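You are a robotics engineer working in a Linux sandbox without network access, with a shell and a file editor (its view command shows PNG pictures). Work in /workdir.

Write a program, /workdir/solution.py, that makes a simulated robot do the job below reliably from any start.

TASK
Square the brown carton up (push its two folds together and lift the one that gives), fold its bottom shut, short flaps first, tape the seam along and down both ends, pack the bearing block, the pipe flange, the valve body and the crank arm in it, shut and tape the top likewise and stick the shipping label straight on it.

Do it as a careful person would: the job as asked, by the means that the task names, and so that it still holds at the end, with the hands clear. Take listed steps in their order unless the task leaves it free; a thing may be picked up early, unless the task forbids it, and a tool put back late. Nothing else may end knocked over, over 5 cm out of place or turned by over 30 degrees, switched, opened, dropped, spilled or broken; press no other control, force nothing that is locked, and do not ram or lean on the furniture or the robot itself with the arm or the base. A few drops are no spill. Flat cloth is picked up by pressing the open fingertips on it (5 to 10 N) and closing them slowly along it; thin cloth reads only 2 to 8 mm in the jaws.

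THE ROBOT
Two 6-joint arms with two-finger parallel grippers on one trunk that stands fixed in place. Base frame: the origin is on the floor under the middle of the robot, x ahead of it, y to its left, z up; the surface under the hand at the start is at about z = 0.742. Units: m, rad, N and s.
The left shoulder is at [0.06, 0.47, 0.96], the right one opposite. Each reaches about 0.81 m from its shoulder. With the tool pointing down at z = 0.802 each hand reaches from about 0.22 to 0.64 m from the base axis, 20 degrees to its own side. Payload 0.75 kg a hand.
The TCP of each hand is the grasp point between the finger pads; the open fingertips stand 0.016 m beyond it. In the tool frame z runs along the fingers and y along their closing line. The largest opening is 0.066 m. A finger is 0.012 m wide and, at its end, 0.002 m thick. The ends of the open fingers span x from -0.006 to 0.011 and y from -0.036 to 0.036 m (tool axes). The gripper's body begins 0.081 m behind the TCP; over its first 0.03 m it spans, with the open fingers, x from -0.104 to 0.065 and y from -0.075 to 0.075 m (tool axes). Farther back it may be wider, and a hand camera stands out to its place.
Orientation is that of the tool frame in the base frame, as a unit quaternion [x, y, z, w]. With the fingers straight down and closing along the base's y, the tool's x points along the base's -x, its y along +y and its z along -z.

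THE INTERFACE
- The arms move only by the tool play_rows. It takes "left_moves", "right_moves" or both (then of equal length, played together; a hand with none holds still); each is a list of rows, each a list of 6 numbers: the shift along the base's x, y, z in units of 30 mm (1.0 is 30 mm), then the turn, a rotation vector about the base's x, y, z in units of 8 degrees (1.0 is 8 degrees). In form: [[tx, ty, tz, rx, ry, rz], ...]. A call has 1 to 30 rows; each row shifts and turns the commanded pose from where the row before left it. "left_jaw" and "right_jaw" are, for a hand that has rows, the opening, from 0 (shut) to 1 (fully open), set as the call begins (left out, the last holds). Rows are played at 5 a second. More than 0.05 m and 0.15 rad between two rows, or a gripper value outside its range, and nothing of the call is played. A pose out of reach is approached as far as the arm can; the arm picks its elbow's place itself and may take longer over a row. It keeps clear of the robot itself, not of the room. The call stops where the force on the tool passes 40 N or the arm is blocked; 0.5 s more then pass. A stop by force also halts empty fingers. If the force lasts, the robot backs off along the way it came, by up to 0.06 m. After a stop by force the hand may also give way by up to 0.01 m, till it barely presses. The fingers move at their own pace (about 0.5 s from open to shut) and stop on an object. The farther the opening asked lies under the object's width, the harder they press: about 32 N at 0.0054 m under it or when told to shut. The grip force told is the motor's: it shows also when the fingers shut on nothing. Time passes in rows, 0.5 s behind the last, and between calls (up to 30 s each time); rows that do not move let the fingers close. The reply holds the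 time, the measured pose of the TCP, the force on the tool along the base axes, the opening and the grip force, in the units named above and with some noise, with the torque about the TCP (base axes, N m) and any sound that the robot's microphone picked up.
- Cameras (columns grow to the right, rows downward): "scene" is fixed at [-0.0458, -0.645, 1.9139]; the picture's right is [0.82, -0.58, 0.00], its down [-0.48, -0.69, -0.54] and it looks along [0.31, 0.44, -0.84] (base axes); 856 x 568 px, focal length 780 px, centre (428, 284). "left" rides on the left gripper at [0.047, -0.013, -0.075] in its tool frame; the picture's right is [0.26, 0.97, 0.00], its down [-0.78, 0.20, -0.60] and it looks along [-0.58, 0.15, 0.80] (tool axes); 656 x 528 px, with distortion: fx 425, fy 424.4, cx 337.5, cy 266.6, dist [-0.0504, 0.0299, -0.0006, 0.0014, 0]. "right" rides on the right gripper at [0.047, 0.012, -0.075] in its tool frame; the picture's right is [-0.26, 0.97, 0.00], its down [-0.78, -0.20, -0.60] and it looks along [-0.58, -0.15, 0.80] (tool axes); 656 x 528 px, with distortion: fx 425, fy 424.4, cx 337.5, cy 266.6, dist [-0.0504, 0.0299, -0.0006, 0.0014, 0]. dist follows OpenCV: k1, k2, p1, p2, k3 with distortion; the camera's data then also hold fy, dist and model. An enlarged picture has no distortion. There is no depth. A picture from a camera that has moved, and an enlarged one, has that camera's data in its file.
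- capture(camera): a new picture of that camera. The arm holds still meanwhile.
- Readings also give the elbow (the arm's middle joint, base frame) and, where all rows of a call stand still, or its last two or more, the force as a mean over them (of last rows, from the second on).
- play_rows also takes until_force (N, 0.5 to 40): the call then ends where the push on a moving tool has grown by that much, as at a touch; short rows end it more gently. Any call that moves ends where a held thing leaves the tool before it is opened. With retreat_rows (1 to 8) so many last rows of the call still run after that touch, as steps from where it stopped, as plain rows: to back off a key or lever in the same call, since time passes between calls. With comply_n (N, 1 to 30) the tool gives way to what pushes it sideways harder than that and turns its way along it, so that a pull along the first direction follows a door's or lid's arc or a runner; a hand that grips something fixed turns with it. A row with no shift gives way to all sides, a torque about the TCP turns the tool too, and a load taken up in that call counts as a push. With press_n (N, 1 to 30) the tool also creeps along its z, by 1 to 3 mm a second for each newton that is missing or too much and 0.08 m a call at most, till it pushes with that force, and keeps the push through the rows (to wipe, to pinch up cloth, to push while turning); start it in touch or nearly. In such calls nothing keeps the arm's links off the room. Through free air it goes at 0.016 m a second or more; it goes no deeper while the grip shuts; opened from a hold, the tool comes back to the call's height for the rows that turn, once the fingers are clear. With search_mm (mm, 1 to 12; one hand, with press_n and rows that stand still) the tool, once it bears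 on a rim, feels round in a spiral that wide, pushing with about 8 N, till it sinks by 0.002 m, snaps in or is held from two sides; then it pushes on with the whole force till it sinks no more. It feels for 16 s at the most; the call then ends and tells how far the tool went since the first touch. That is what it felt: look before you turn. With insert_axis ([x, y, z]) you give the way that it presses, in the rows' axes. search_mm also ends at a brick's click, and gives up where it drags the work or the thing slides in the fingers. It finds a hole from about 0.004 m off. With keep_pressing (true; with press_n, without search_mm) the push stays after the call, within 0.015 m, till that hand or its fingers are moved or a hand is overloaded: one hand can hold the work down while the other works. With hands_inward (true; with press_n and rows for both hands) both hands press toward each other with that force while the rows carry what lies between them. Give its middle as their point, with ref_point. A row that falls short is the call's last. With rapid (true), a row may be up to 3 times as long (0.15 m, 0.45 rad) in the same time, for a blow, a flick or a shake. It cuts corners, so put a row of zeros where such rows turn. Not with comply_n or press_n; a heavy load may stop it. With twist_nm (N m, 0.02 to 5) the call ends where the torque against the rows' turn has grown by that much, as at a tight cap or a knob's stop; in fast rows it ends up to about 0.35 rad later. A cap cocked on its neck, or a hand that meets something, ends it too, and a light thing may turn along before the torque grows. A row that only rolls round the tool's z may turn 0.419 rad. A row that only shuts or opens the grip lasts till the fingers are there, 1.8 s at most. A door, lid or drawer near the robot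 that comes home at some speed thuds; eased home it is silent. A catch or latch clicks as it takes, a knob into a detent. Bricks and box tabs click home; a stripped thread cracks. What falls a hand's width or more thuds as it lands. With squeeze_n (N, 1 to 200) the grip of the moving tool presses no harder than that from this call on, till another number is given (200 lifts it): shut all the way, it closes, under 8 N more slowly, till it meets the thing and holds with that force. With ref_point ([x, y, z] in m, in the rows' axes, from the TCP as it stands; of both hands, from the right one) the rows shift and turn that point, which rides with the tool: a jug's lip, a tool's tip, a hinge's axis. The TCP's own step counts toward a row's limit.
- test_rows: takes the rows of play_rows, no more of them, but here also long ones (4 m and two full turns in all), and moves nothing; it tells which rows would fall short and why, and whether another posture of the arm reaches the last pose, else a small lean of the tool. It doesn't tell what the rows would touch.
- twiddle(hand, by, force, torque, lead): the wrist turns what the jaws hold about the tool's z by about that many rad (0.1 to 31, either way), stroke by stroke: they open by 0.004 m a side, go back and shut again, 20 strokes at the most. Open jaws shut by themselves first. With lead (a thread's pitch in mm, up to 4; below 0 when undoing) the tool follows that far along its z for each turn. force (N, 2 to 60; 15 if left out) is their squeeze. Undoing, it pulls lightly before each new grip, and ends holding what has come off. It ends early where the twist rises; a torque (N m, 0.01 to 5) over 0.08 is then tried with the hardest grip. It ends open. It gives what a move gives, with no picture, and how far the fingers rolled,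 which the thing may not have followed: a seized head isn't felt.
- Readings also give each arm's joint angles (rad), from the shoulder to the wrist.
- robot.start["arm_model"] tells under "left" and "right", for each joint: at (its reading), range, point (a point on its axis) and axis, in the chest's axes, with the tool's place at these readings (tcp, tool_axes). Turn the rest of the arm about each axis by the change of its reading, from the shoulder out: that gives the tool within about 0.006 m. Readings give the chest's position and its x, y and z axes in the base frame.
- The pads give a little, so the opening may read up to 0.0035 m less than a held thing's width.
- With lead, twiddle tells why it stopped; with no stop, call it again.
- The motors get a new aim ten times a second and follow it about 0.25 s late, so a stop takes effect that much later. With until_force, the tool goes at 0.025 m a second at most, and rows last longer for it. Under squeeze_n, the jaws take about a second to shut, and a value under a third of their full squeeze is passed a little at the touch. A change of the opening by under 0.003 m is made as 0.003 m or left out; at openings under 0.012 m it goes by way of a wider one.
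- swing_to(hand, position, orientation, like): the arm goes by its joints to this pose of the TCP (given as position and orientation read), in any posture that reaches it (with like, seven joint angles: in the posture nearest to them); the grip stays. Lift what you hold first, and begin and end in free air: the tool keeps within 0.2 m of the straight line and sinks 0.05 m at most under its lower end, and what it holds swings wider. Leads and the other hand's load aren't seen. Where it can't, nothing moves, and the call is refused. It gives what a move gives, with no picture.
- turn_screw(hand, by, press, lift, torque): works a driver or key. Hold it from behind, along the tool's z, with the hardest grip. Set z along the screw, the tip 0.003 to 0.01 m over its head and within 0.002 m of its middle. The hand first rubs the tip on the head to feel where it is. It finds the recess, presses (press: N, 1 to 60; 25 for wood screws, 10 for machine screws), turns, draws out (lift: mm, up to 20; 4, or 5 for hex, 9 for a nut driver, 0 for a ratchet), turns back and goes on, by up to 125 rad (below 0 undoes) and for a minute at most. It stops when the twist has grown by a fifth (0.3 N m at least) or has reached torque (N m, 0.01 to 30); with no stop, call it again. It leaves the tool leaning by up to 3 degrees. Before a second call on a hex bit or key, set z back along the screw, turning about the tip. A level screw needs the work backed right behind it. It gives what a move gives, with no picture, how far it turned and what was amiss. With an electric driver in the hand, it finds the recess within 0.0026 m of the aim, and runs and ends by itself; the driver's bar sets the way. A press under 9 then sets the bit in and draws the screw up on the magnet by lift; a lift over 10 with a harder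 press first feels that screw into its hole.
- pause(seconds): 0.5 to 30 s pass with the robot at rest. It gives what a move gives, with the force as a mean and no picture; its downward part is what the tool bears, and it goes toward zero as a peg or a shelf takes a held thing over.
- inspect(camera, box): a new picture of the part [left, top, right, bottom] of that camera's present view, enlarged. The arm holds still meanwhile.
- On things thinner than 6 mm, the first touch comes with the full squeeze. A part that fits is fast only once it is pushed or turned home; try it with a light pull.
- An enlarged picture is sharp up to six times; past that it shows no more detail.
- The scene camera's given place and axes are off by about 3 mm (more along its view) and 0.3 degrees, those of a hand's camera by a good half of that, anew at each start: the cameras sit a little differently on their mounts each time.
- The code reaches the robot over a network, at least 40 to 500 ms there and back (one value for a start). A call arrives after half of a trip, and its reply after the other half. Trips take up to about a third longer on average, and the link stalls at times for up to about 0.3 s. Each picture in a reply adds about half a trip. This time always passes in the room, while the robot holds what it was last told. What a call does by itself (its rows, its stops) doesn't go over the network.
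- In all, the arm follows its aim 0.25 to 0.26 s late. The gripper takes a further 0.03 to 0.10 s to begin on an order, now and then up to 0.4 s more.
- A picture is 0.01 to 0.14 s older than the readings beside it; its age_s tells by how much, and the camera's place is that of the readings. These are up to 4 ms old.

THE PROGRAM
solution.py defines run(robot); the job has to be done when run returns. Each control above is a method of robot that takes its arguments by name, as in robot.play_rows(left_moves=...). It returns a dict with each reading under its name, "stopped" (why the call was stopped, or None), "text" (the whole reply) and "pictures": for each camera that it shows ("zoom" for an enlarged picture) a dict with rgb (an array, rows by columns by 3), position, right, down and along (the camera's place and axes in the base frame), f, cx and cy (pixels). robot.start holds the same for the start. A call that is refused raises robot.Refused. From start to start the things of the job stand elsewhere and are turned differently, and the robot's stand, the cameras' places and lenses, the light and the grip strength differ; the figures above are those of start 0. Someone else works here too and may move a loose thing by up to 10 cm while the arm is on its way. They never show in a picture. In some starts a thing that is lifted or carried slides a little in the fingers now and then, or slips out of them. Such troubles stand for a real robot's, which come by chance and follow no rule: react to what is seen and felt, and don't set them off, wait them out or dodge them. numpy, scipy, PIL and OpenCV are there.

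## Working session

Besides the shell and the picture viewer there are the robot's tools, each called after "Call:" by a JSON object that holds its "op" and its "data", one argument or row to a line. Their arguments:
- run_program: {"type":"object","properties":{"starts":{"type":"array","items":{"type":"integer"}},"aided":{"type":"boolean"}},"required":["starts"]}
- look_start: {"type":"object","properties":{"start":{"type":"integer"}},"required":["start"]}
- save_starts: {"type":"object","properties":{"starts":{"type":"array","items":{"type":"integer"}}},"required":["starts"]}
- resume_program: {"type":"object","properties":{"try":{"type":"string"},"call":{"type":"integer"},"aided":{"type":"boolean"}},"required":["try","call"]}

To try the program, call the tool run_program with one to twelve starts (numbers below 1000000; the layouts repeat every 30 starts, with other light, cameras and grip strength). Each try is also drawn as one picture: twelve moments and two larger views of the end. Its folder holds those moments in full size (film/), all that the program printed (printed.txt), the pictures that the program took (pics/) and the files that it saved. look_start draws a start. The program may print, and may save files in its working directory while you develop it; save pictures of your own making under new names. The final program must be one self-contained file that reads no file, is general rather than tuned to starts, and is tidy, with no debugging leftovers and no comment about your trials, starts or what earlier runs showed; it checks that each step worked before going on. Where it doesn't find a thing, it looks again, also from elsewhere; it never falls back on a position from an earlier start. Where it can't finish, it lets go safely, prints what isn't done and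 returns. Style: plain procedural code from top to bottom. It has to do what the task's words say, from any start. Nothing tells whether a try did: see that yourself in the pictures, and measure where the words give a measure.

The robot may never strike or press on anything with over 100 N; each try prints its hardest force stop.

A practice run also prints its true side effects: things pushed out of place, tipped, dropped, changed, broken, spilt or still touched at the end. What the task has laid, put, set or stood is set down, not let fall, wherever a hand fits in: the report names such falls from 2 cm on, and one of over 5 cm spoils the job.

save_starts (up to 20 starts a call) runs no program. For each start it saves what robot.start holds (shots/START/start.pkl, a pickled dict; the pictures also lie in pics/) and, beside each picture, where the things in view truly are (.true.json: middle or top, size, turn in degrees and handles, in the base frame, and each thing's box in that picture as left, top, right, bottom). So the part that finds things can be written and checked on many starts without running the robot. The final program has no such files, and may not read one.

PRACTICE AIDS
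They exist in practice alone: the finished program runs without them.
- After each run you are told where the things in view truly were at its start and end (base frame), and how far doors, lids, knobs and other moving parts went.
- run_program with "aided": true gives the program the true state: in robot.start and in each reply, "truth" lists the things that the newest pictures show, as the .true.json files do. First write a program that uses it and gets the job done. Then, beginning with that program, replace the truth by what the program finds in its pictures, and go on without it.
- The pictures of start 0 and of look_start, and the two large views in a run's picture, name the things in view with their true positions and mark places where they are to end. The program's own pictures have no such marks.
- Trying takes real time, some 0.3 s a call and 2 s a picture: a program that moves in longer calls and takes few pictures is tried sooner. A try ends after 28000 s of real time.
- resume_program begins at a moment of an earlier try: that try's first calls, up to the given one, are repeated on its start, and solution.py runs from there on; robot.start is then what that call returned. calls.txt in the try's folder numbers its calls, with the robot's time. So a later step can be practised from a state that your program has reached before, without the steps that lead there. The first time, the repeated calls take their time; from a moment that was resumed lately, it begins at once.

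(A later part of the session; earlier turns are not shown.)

```bash
cd /workdir/src; cat gun.py seam.py dev.py
```

```text
from parts import *

# ---------------------------------------------------------------- the tape gun

# The gun's frame lies in the middle of its outline: x from the handle to the roller, z out of the hub.
ROLLER, GUN_NOSE, GUN_PINCH, GUN_MIDDLE = vec(0.1415, -0.050, 0.0), vec(0.150, -0.045, -0.029), vec(-0.046, -0.018, -0.018), vec(0.025, -0.005, -0.003)
GUN_WEIGHT, ROLLER_RADIUS, HANDLE_WIDTH, DROOP = 3.0, 0.012, 0.023, 39 * DEG
GUN_HANDLE = np.array([block(vec(-0.1535, -0.029, -0.016) + cut, vec(-0.024, -0.007, 0.016) - cut)
                       for cut in (0.004 * (1 - unit(way)) for way in BOX_CORNERS[1:7])])
GUN_ROLL = np.array([at(pose((0.0355, 0.0092, 0), rz(k * 15 * DEG)), block((-0.054, -0.0071, -0.024), (0.054, 0.0071, 0.024))) for k in range(12)])


def gun_grip(droop):
    """The tool in the gun's frame, once the gun has swung down about the fingertips by this much."""
    return tip_pose(GUN_PINCH, ry(-droop) @ axes(-EZ, -EY))


def droop_of(grip):
    return np.arctan2(grip[0, 2], -grip[2, 2])


def lying_gun(S):
    return shifted(S["things"]["tape gun"], -GUN_NOSE[2] * EZ)


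def within_wrist(G, about, more=0.0):
    """The lying gun, turned about one of its points as far as the wrist's roll needs, and more."""
    roll = arm_solutions("right", G @ gun_grip(0))[0][5]
    return G @ turned(np.eye(4), EZ * np.sign(roll) * (max(0.0, abs(roll) - 161 * DEG) + more), about)


def raised_gun(G, pitch):
    """The gun with its handle raised and its nose on the bench, drawn back to where the arm reaches it well."""
    gun = turned(np.eye(4), EY * pitch, GUN_NOSE)
    return G @ shifted(gun, EX * (GUN_PINCH - at(gun, GUN_PINCH) - max(0.0, G[0, 3] - 0.47) * pitch ** 2 / 1.2))


def fit_grip(S, guess):
    """The tool in the gun's frame as the hand's camera shows it, or None where the gun isn't in the jaws."""
    if not 0.016 < width(S, "right") < 0.032:
        return None
    view, T = look(S, "right"), tool(S, "right")
    view["hidden"][:] = 0

    def grip(x):
        return turned(shifted(guess, x[:3]), x[3:], at(guess, TIP) + x[:3])

    def model(x):
        return [("red", at(T @ inv(grip(x)), solids)) for solids in (GUN_HANDLE, GUN_ROLL)]

    fits = [fit_outlines(S, model, vec(0, 0, 0, 0, swing, 0), (0.01, 0.001, 0.005, 0.02, 0.15, 0.06), [view], (40, 28, 18, 12, 8, 5)) for swing in (0, -0.15, 0.15)]
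    x, _, counts = max(fits, key=lambda fit: fit[2][0, 1] / max(fit[2][0, 0], 200))
    note("grip", x[:3] * 1000, x[3:] / DEG, droop_of(grip(x)) / DEG, [(round(f[0][4] / DEG, 1), *f[2][0].tolist()) for f in fits])
    show_fit([view], model(x))
    return grip(x) if counts[0, 1] > 60 else guess


def carry_gun(S, grip):
    S["grip"], S["point"]["right"], S["load"]["right"] = grip, at(inv(grip), ROLLER), (at(inv(grip), GUN_MIDDLE), GUN_WEIGHT)


def let_go_of_gun(S):
    S["grip"], S["point"]["right"], S["load"]["right"], S["push"]["right"] = None, TIP, (TIP, 0.0), np.zeros(3)
    set_jaw(S, "right", 0.05, squeeze_n=200)
    go(S, "right", eased("right", shifted(S["aim"]["right"], 0.10 * EZ)), step=0.02)


def take_gun(S):
    """Pinch the handle lightly and raise it, so that the gun swings in the jaws; then grip hard and lift it by standing it on its nose."""
    for _ in range(4):
        find_thing(S, "tape gun", 0.34)
        G = lying_gun(S)
        T = within_wrist(G, GUN_PINCH) @ gun_grip(0)
        travel(S, right=shifted(T, 0.07 * EZ), jaws={"right": 0.055}, floor=0.85)
        go(S, "right", shifted(T, 0.035 * EZ), step=0.015)
        settle(S, "right")
        if seen_below(S, "tape gun") is not None:
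            go(S, "right", T, step=0.012)
            settle(S, "right", tries=2)
            set_jaw(S, "right", 0.0, 7, squeeze_n=20)
        if holds(S, "right", HANDLE_WIDTH):
            poses = [raised_gun(within_wrist(G, GUN_PINCH, s * 12 * DEG), s * 62 * DEG) @ gun_grip(min(s * 62 * DEG, DROOP))
                     for s in np.linspace(0, 1, 10)[1:]]
            note("raise", ease("right", poses)[0])
            S["grip"], S["load"]["right"] = gun_grip(DROOP), (TIP, 0.7 * GUN_WEIGHT)
            go(S, "right", poses[:5], step=0.012)
            set_jaw(S, "right", 0.0, 2, squeeze_n=200)
            go(S, "right", poses[5:], step=0.015)
            peek(S, "stood")
            carry_gun(S, S["grip"])
            go(S, "right", shifted(poses[-1], 0.05 * EZ), step=0.015)
            if holds(S, "right", HANDLE_WIDTH):
                return
        let_go_of_gun(S)
    raise Trouble("the tape gun doesn't stay in the hand")


def lay_gun_down(S):
    """The nose comes down first; then the handle, which swings back in the jaws."""
    G, S["push"]["right"] = within_wrist(lying_gun(S), GUN_PINCH), np.zeros(3)
    travel(S, right=eased("right", shifted(raised_gun(G, 62 * DEG) @ S["grip"], 0.09 * EZ)), floor=1.05)
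    grip = check_grip(S)
    poses = [raised_gun(G, s * 55 * DEG) @ turned(grip, EY * droop_of(grip) * max(0.0, 1 - s / 0.7), at(grip, TIP)) for s in np.linspace(1, 0, 8)]
    note("lay", ease("right", poses)[0])
    go(S, "right", shifted(poses[0], 0.03 * EZ), step=0.02)
    settle(S, "right", within=0.004)
    peek(S, "nose")
    go(S, "right", poses[0], step=0.01)
    S["load"]["right"] = (TIP, 0.5 * GUN_WEIGHT)
    go(S, "right", poses[1:-1], step=0.012)
    S["load"]["right"] = (TIP, 0.0)
    go(S, "right", [poses[-1]] * 3, step=0.008)
    note("laid", lag(S, "right") * 1000)
    peek(S, "laid")
    let_go_of_gun(S)


# ---------------------------------------------------------------- taping

END, OFF_FACE, ROLL_STEP = LENGTH / 2 + BOARD, 0.012, 0.009
# For each face: the way and strength of the push, the roller's first and last place in the seam's frame, the gun's lean
# at these, and how often the roll rasps on the way, which it does once for each two centimetres of tape.
FAR_WALL = (EX, 4.5, vec(-END - ROLLER_RADIUS, 0, -0.052), vec(-END - ROLLER_RADIUS, 0, -0.008), 0, -3, 3)
TOP = (-EZ, 6.0, vec(0.006 - END, 0, ROLLER_RADIUS), vec(END - 0.009, 0, ROLLER_RADIUS), -3, -9, 12)
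NEAR_WALL = (-EX, 3.4, vec(END + ROLLER_RADIUS, 0, -0.007), vec(END + ROLLER_RADIUS, 0, -0.050), -77, -70, 3)


def seam_frame(box):
    """Frame on the middle of the shut carton's top, with x along the seam towards the robot."""
    return pose((*box["place"][:2], middle_frame(box)[2, 3] + HALF_LONG + BOARD / 2), rz(box["place"][2] + np.pi / 2))


def heard(S, sound):
    return any(sound in line for line in S["reply"]["text"].split("\n") if line.startswith("heard"))


def roller_at(S, run):
    """Where the roller is by the joints: along the seam, beside it and over the top."""
    return at(inv(run["frame"]), at(tool(S, "right"), S["point"]["right"]))


def taping_pose(S, run, place, lean):
    """The tool with the roller at a place in the seam's frame and the handle trailing by the lean."""
    R = np.column_stack([-EZ, -EX, EY]) @ rz(-lean * DEG)
    return run["frame"] @ pose(place + run["aside"] * EY - R @ ROLLER, R) @ S["grip"]


def check_grip(S):
    rest(S)
    grip = fit_grip(S, S["grip"])
    if grip is None:
        let_go_of_gun(S)
        raise Trouble("the tape gun has slipped out of the hand")
    carry_gun(S, grip)
    return grip


def roll_to(S, run, places, lean, push=np.zeros(3), step=0.007):
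    """Take the roller through places with a push, both in the seam's frame."""
    S["push"]["right"] = run["frame"][:3, :3] @ push
    go(S, "right", [taping_pose(S, run, place, a) for place, a in zip(np.atleast_2d(places), np.resize(lean, 9))], step=step, turn=9 * step)
    note("r %d %d %d L%d P %.1f %.1f lag %.0f %.0f %.0f" % (*(np.atleast_2d(places)[-1] + run["aside"] * EY) * 1000, np.ravel(lean)[-1], *push[::2], *(np.atleast_2d(places)[-1] + run["aside"] * EY - roller_at(S, run)) * 1000), true_side(S), *[l[7:22] for l in S["reply"]["text"].split("\n") if l.startswith("heard")])


def spot_on(face, way, off=0.0):
    """The roller's place and the gun's lean some way along a face."""
    share = way / np.linalg.norm(face[3] - face[2])
    return face[2] + share * (face[3] - face[2]) - off * face[0], face[4] + share * (face[5] - face[4])


def set_roller(S, run, face, press):
    """From free air, bring the roller to bear on a face. Returns the sounds that this made."""
    sounds = set()
    check_grip(S)
    roll_to(S, run, *spot_on(face, run["way"], OFF_FACE))
    settle(S, "right")
    for share in (0.3, 1.0):
        roll_to(S, run, *spot_on(face, run["way"]), share * press * face[0])
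        sounds |= {sound for sound in ("rip", "snap") if heard(S, sound)}
    return sounds


def roll_on(S, run, face, press, until):
    """Roll while the tape comes off. Returns whether it did so all the way."""
    ahead, drag = unit(face[3] - face[2]), 0.6 * (face is not TOP)
    while run["way"] < until and run["rasps"] < face[6]:
        run["way"] = min(run["way"] + ROLL_STEP, until)
        place, lean = spot_on(face, run["way"])
        roll_to(S, run, place + run["trim"] * EY, lean, press * face[0] + drag * ahead)
        behind = place + run["aside"] * EY - roller_at(S, run)
        drag, run["trim"] = np.clip(drag + 90 * behind @ ahead, -1.0, 4.0), np.clip(run["trim"] + 0.5 * behind[1], -0.012, 0.012)
        if heard(S, "snap") or run["way"] - behind @ ahead - run["laid"] > 0.033 and not heard(S, "rip"):
            return False
        if heard(S, "rip"):
            run["laid"], run["rasps"] = run["way"] - behind @ ahead, run["rasps"] + 1
    return run["rasps"] == face[6] or until - run["laid"] < (0.024 if face is TOP else 0.012)


def tape_face(S, run, face, share=1.0):
    """Roll the tape on over a face, or on from where it stopped. Where the roll falls silent, go back and try to one side."""
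    aside, bearing = run["aside"], run["face"] is face
    if not bearing:
        run.update(face=face, way=0.0, laid=0.0, rasps=0)
    for shift, more in ((0, 0), (-0.012, 0.5), (0.012, 0.5), (0, 1.2), (-0.024, 1.0), (0.024, 1.0)):
        if more or not bearing:
            run.update(aside=aside + shift, trim=0.0)
            sounds = set_roller(S, run, face, face[1] + more)
            if run["rasps"] == 0 and "rip" in sounds:
                run.update(rasps=1, whole=run["whole"] and (face is FAR_WALL or "snap" not in sounds))
            elif sounds:
                run["rasps"] = max(run["rasps"] - 1, 1)
        if run["rasps"] > 0 and roll_on(S, run, face, face[1] + more, share * np.linalg.norm(face[3] - face[2])):
            return
        back = min(run["laid"] + 0.003, run["way"])
        roll_to(S, run, *zip(spot_on(face, run["way"], OFF_FACE), spot_on(face, back, OFF_FACE)))
        run["way"] = back
    raise Trouble("the tape doesn't come off the roll")


def round_edge(S, run, after):
    """In free air from the end of one face to the start of the next."""
    (start, lean), (goal, next_lean) = spot_on(run["face"], run["way"], OFF_FACE), spot_on(after, 0.0, OFF_FACE)
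    roll_to(S, run, *spot_on(run["face"], run["way"], 0.002))
    roll_to(S, run, [start, start + 0.85 * after[0] * ((goal - start) @ after[0]), goal], [lean, next_lean, next_lean], step=0.012)


def hold_beside_seam(S, frame):
    """The left hand gets out of the gun's way and holds the carton down by its left flap."""
    poses = [frame @ tip_pose(vec(-0.02, -0.056, 0), axes(vec(-np.sin(tilt) * np.sin(skew), np.sin(tilt) * np.cos(skew), -np.cos(tilt)), sense * EX))
             for tilt in (35 * DEG, 45 * DEG) for skew in (0, 20 * DEG) for sense in (1, -1)]
    T = best_of(poses, lambda T: ease("left", [T])[0] / 0.7)[0]
    lift_off(S, "left")
    go(S, "left", [shifted(S["aim"]["left"], frame[:3, :3] @ away) for away in ((0.02, 0, 0.016), (0.03, -0.11, 0.016))], step=0.015)
    travel(S, left=shifted(T, frame[:3, :3] @ (0, -0.04, 0.03)), floor=frame[2, 3] + 0.03, jaws={"left": JAW})
    peek(S, "left off")
    go(S, "left", shifted(T, 0.012 * EZ))
    settle(S, "left")
    S["push"]["left"] = -14 * EZ
    go(S, "left", T, step=0.003)
    peek(S, "left on")


def cut_tape(S, run):
    """Tipping the gun on the near wall brings its blade to the tape."""
    place = NEAR_WALL[3] - 0.008 * EZ
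    check_grip(S)
    for lean in (-62, -52, -46, -41, -36, -31):
        roll_to(S, run, place, lean, -3.0 * EX - 1.0 * EZ)
        if heard(S, "snap"):
            break
    roll_to(S, run, place + 0.035 * EX, lean)


def lay_tape(S, box):
    """Up the far wall, along the seam and down the near wall."""
    run = {"frame": seam_frame(box), "face": None, "aside": -0.005, "whole": True}
    start = FAR_WALL[2] - 0.022 * EX
    travel(S, right=taping_pose(S, run, vec(start[0], 0.08, 0.035), 0), floor=run["frame"][2, 3] + 0.2)
    check_grip(S)
    roll_to(S, run, [start * vec(1, 0, 0), start], 0, step=0.015)
    tape_face(S, run, FAR_WALL)
    peek(S, "far")
    round_edge(S, run, TOP)
    tape_face(S, run, TOP, 0.55)
    peek(S, "middle")
    hold_beside_seam(S, run["frame"])
    tape_face(S, run, TOP)
    round_edge(S, run, NEAR_WALL)
    peek(S, "edge")
    tape_face(S, run, NEAR_WALL)
    peek(S, "near")
    cut_tape(S, run)
    roll_to(S, run, vec(0.15, 0.03, 0.05), -30, step=0.015)
    withdraw(S, "left")
    peek(S, "off")
    note("whole", run["whole"])
from gun import *

# ---------------------------------------------------------------- looking at the tape


def seam_points(box, along, across):
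    """Points on the tape's way: along the top from its middle, and on down the end walls."""
    u, v = np.meshgrid(along, across, indexing="ij")
    return at(seam_frame(box), np.stack([np.clip(u, -END, END) - v * np.tan(box["fold"] - np.pi / 2), v, np.minimum(END - abs(u), 0.0)], -1))


def end_view(S, box, end):
    """A picture of the far (-1) or the near (1) end wall and of the top beside it."""
    hand, frame = HANDS[end < 0], seam_frame(box)
    target, things = at(frame, (end * END, 0, -0.015)), np.concatenate([obstacles(S, *S["packed"]), box_solids(box), ROBOT_BODY])
    viewing = remembering(lambda x: viewing_pose(hand, target, x[3], leaning(*x[:3])))

    def facing(x):
        sight = unit(at(viewing(x), (0.047, 0, -0.075)) - target) @ frame[:3, :3]
        return [(end * sight[0] - 0.3) / 0.3, (sight[2] - 0.3) / 0.25, (0.34 - x[3]) / 0.06]

    starts = [vec(25 * DEG, towards * DEG, closing * DEG, 0.25) for towards in range(0, 360, 45) for closing in range(0, 360, 45)]
    x, score = climb(starts, (0.1, 0.2, 0.2, 0.02), facing, lambda x: ease(hand, [viewing(x)])[0] / 0.4, lambda x: room_for(viewing(x), things, JAW) / 0.04, rounds=150)
    note("end view", end, score, x[:3] / DEG, x[3], facing(x))
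    travel(S, **{hand: viewing(x), other_hand(hand): parked(other_hand(hand))}, floor=frame[2, 3] + 0.06, jaws={hand: JAW})
    rest(S)
    return look(S, hand)


def tape_shown(box, views):
    """For each two centimetres of the tape's way, from the far end on: 1 where a view shows tape, 0 where the views show bare board, else nan."""
    along = np.concatenate([-END - vec(0.052, 0.032, 0.012), np.linspace(-0.104, 0.104, 12), END + vec(0.012, 0.032, 0.052)])
    points = seam_points(box, (along[:, None] + vec(-0.004, 0, 0.004)).ravel(), vec(-0.05, -0.043, -0.036, -0.012, -0.007, 0.007, 0.012, 0.036, 0.043, 0.05))
    normals = np.where(abs(along[:, None]) > END, np.sign(along[:, None]) * EX, EZ) @ seam_frame(box)[:3, :3].T
    contrast = np.full(len(along), np.nan)
    for view in views:
        uv, sight = project(view, points), view["T"][:3, 3] - points[1::3, 4]
        clear = sample(cv2.copyMakeBorder(view["hidden"].astype(np.float32), 2, 2, 2, 2, cv2.BORDER_CONSTANT, value=1), uv + 2).reshape(len(along), -1).max(1) < 0.5
        clear &= np.sum(sight * normals, 1) > 0.2 * np.linalg.norm(sight, axis=1)
        tint = sample(view["red"] - view["blue"], uv).reshape(len(along), 3, -1)
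        one, band, other = (np.median(part, (1, 2)) for part in np.split(tint, (3, 7), axis=2))
        contrast = np.fmax(contrast, np.where(clear, band - np.maximum(one, other), np.nan))
    note("tape", np.round(contrast, 2))
    return np.where(np.isnan(contrast), np.nan, contrast > 0.18)
import pickle,sys,os,json
import motion
from motion import *
LOG=[None]
def fmt(x):
    if isinstance(x,np.ndarray): return np.round(x,4).tolist() if x.dtype.kind=='f' else x.tolist()
    if isinstance(x,(float,np.floating)): return round(float(x),4)
    if isinstance(x,(tuple,list)): return [fmt(y) for y in x]
    if isinstance(x,dict): return {k:fmt(y) for k,y in x.items()}
    return x
def L(*a):
    if LOG[0] is None: LOG[0]=open('log.txt','w')
    print(*[fmt(x) for x in a],file=LOG[0],flush=True)
def hook():
    for m in list(sys.modules.values()):
        if getattr(m,'__file__','') and str(m.__file__).startswith('/workdir/src') and hasattr(m,'note'): m.note=L; m.peek=peek_; m.show_fit=show_fit_; m.bear_note=bear_note_; m.odd_note=odd_note_; m.tape_pictures=tape_pictures_; m.true_side=true_side_
def save(S,tag):
    n=S['robot']._n-1+S.get('call0',0)
    d={k:v for k,v in S.items() if k not in('robot','views')}
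    d['call0']=n
    d['scene']={k:v for k,v in d['scene'].items() if k in('rgb','T','f','c','camera','read')}
    pickle.dump(d,open(f'state_{tag}.pkl','wb')); L('== saved',tag,'call',n,'t',S['reply']['t'])
def load(robot,run,tag):
    S=pickle.load(open(f'/workdir/runs/{run}/state_{tag}.pkl','rb')); S['robot']=robot
    if 'joints' not in S:
        S['joints']={h:read_joints(S['reply'],h)+offsets(S,h) for h in HANDS};S['heading']={h:np.zeros(6) for h in HANDS}
    for k in('push','pushing'): S.setdefault(k,{h:np.zeros(3) for h in HANDS})
    if int(run[:3])<68:
        for h in HANDS: S['bias'][h][3:]=S['bias'][h][3:]@S['aim'][h][:3,:3]
    S.setdefault('point',{h:TIP for h in HANDS});S.setdefault('load',{h:(TIP,0.0) for h in HANDS})
    if int(run[:3])<73:
        for h in HANDS:
            S['bias'][h]=np.zeros(6);O=orders_for(S,h,[S['aim'][h]])[0][0];A=S['order'][h]
            S['bias'][h]=np.concatenate([A[:3,3]-O[:3,3],rotvec(O[:3,:3].T@A[:3,:3])])
    S.setdefault('grip',None);S.setdefault('taken',{})
    return S
def truth(r):
    return {t['name'].replace('brown carton ',''):t for t in r.get('truth',[])}
def show(S,tag='',hands=HANDS):
    r=S['reply']
    for h in hands: L(tag,h,'t',r['t'],'tip',tip(S,h),'lag',(lag(S,h)[:3]*1000).round(1),(lag(S,h)[3:]/DEG).round(1),'F',r[h+'_contact_force'],'w',width(S,h))
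def angles(S,tag='',r=None):
    t=truth(r or S['reply'])
    c=t.get('brown carton',{})
    if c: CARTON[0]=c
    up=c and c['centre'][2]<.83 and abs(c['tilt']-90)<30
    L(tag,c.get('centre'),c.get('yaw'),c.get('tilt'),' '.join(sorted(''.join(w[0] if w!='back' else 'k' for w in k.split())+'=%.0f'%v['now'] for k,v in t.items() if 'now' in v and abs(v['now'])>2.5 and k not in('back wall','right wall') and not (up and 'bottom' in k and abs(v['now']-90)<4))))
def snap(S,tag,c=(0.42,0,0.8),r=0.22,cams=()):
    uv=project(S['scene'],np.array(c)+block((-r*0.7,-r,-0.06),(r*0.7,r,r*0.5)))
    h,w=S['scene']['rgb'].shape[:2]
    k=min(1,max(np.ptp(uv[:,0])/w,np.ptp(uv[:,1])/h,1/6));size=k*vec(w,h)
    co=np.clip((uv.min(0)+uv.max(0)-size)/2,0,vec(w,h)-size)
    rr=S['robot'].inspect(camera='scene',box=[int(v) for v in (*co,*(co+size))])
    S['snapn']=S.get('snapn',0)+1
    cv2.imwrite(f"s_{S['snapn']:03d}_{tag}.png",rr['pictures']['zoom']['rgb'][...,::-1])
    for cam in cams:
        cv2.imwrite(f"s_{S['snapn']:03d}_{tag}_{cam}.png",S['robot'].capture(camera=cam)['pictures'][cam]['rgb'][...,::-1])
    if 'truth' in rr: angles(S,tag,rr)
    return rr
def fold(S,tag='',cams=()):
    t=truth(snap(S,tag,cams=cams))
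    return t['left wall']['now'] if 'left wall' in t else t['right wall']['now'] if 'right wall' in t else 180-t['back wall']['now']
def draw(v,groups):
    im=v['rgb'].copy()
    im[v['hidden']>0]=im[v['hidden']>0]//2+np.array([0,0,60],'u1')
    for name,sol in groups:
        s=(line_samples if sol.shape[1]==2 else outline_samples)(v,v['T'],sol,3)
        if len(s):
            for p in project(v,edge_points(sol.reshape(-1,3),s)): cv2.circle(im,(int(round(p[0])),int(round(p[1]))),1,(255,0,255),-1)
    return im
NF=[0]
def show_fit_(views,groups):
    NF[0]+=1
    cv2.imwrite(f'f_{NF[0]:03d}.png',np.hstack([cv2.resize(draw(v,groups),(int(v['rgb'].shape[1]*400/v['rgb'].shape[0]),400),interpolation=cv2.INTER_AREA) for v in views])[...,::-1])
def true_things(start):
    d=pickle.load(open('/workdir/tools/layouts.pkl','rb'))[start%30]
    return {n:t for n,t in d.items() if 'carton' not in n}
def true_obstacles(start):
    out=[]
    for n,t in true_things(start).items():
        s=np.array(t['size'])/2;lo,hi=t['foot_top_z']
        if abs(t['tilt']-90)<30: s=s[[0,2,1]]
        out.append(at(pose((*t['centre'][:2],0),rz(t['yaw']*DEG)),block((-s[0],-s[1],lo),(s[0],s[1],hi))))
    return np.array(out)
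def keep_view(v,tag):
    pickle.dump({k:v[k] for k in v if k in('rgb','T','f','c','camera','read','hidden','joints','jitter')},open(f'view_{tag}.pkl','wb'))
    cv2.imwrite(f's_v_{tag}.png',v['rgb'][...,::-1])
def load_view(path):
    v=pickle.load(open(path,'rb'))
    soft=cv2.GaussianBlur(v['rgb'].astype(np.float32),(0,0),0.7);log=np.log(soft+6)
    v.update(soft=soft,red=log[...,0]-log[...,1],blue=log[...,2]-log[...,1],light=log[...,1]);return v
def fake_things(S,start):
    from things import SHAPES,remember,thing_frame
    T=true_things(start);S['things']={};S['solids']={};S.setdefault('packed',[])
    for n in SHAPES:
        t=T.get(n) or T.get({'label':'shipping label','tape gun':'red tape gun'}.get(n))
        if t is None: t={'centre':{'tape gun':(.55,-.37),'valve body':(.3,.5),'label':(.58,.3)}[n],'yaw':-90 if n=='label' else 0}
        remember(S,n,thing_frame(*t['centre'][:2],(t['yaw']+90*(n=='label'))*DEG))
TAGS='seen square up short1 tape1 over open packed short2 tape2 label'.split()
PICS=[False]
def peek_(S,tag,**k):
    if PICS[0] or tag in('STOP','FAILED'): snap(S,tag,**k)
    else: angles(S,tag)
def drive(robot,steps,first=None,last=None,run=None,pics=False,tags=None):
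    import traceback,time,motion,main
    names=tags or TAGS; PICS[0]=pics
    S=load(robot,run,first) if first else motion.begin(robot)
    for n,(_,f) in list(zip(names,steps))[names.index(first)+1 if first else 0:names.index(last)+1 if last else None]:
        t0=time.process_time()
        try: f(S)
        except Exception as e:
            L('!! FAILED',n,repr(e),traceback.format_exc()[-600:] if not isinstance(e,Trouble) else '')
            print('FAILED',n,repr(e)); snap(S,'FAILED'); return S
        if n=='seen' and os.path.exists('/workdir/tools/CARD'): snap(S,'card',c=(0.78,0.0,0.85),r=0.2)
        save(S,n); L('cpu',round(time.process_time()-t0,1))
    if not last: main.clear_hands(S); snap(S,'end')
    return S
def bear_note_(S,k):
    r=lambda v:' '.join('%.1f'%x for x in v)
    angles(S,'bear %d L %s | %s R %s | %s'%(k,r(S['push']['left']),r(lag(S,'left')[:3]*1000),r(S['push']['right']),r(lag(S,'right')[:3]*1000)))
def tape_strip(box,views,tag):
    from seam import seam_points
    P=seam_points(box,np.arange(-.215,.215,.0005),np.arange(-.06,.06,.0005))
    cv2.imwrite(f't_{tag}.png',np.vstack([sample(v['rgb'],project(v,P)).transpose(1,0,2) for v in views])[...,::-1])

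def tape_pictures_(S,box):
    from seam import end_view
    box=box|{'flaps':box['flaps']|{k:np.pi/2 for k in (('front',-1),('back',-1),('left',-1),('right',-1))}}
    vs=[end_view(S,box,e) for e in (-1,1)]; tag=box['stance'][:2]
    for v,e in zip(vs,'ab'): keep_view(v,tag+e)
    pickle.dump(box,open(f'box_{tag}.pkl','wb')); tape_strip(box,vs,tag)

CARTON=[None]
def true_side_(S):
    t=truth(S['reply']); g=t.get('red tape gun'); c=t.get('brown carton') or CARTON[0]
    if not g or not c: return '?'
    a=c['yaw']*DEG; yh=vec(-np.sin(a),np.cos(a),0); up=1 if abs(wrap(a-150*DEG))<1.5 else -1
    G=tool(S,'right')@inv(S['grip']); dy=wrap((g['yaw']-c['yaw']+180)*DEG+np.pi*(up<0)); flat=abs(G[2,0])<.8
    return '[y %.0f %s]'%(((np.array(g['centre'])-c['centre'])@yh*up-.0768*up-(.15*np.sin(dy) if flat else .1415*np.sin((g['tilt']-90)*DEG)))*1000,'yaw %.0f'%(dy/DEG) if flat else 't%s'%g['tilt'])

def odd_note_(S):
    for l in S['reply']['text'].split('\n'):
        if l.strip() and not l.startswith(('t:','left_','right_','chest','truth','heard: rip','heard: snap','left joints allow','right joints allow')): L('odd',l[:200])
```

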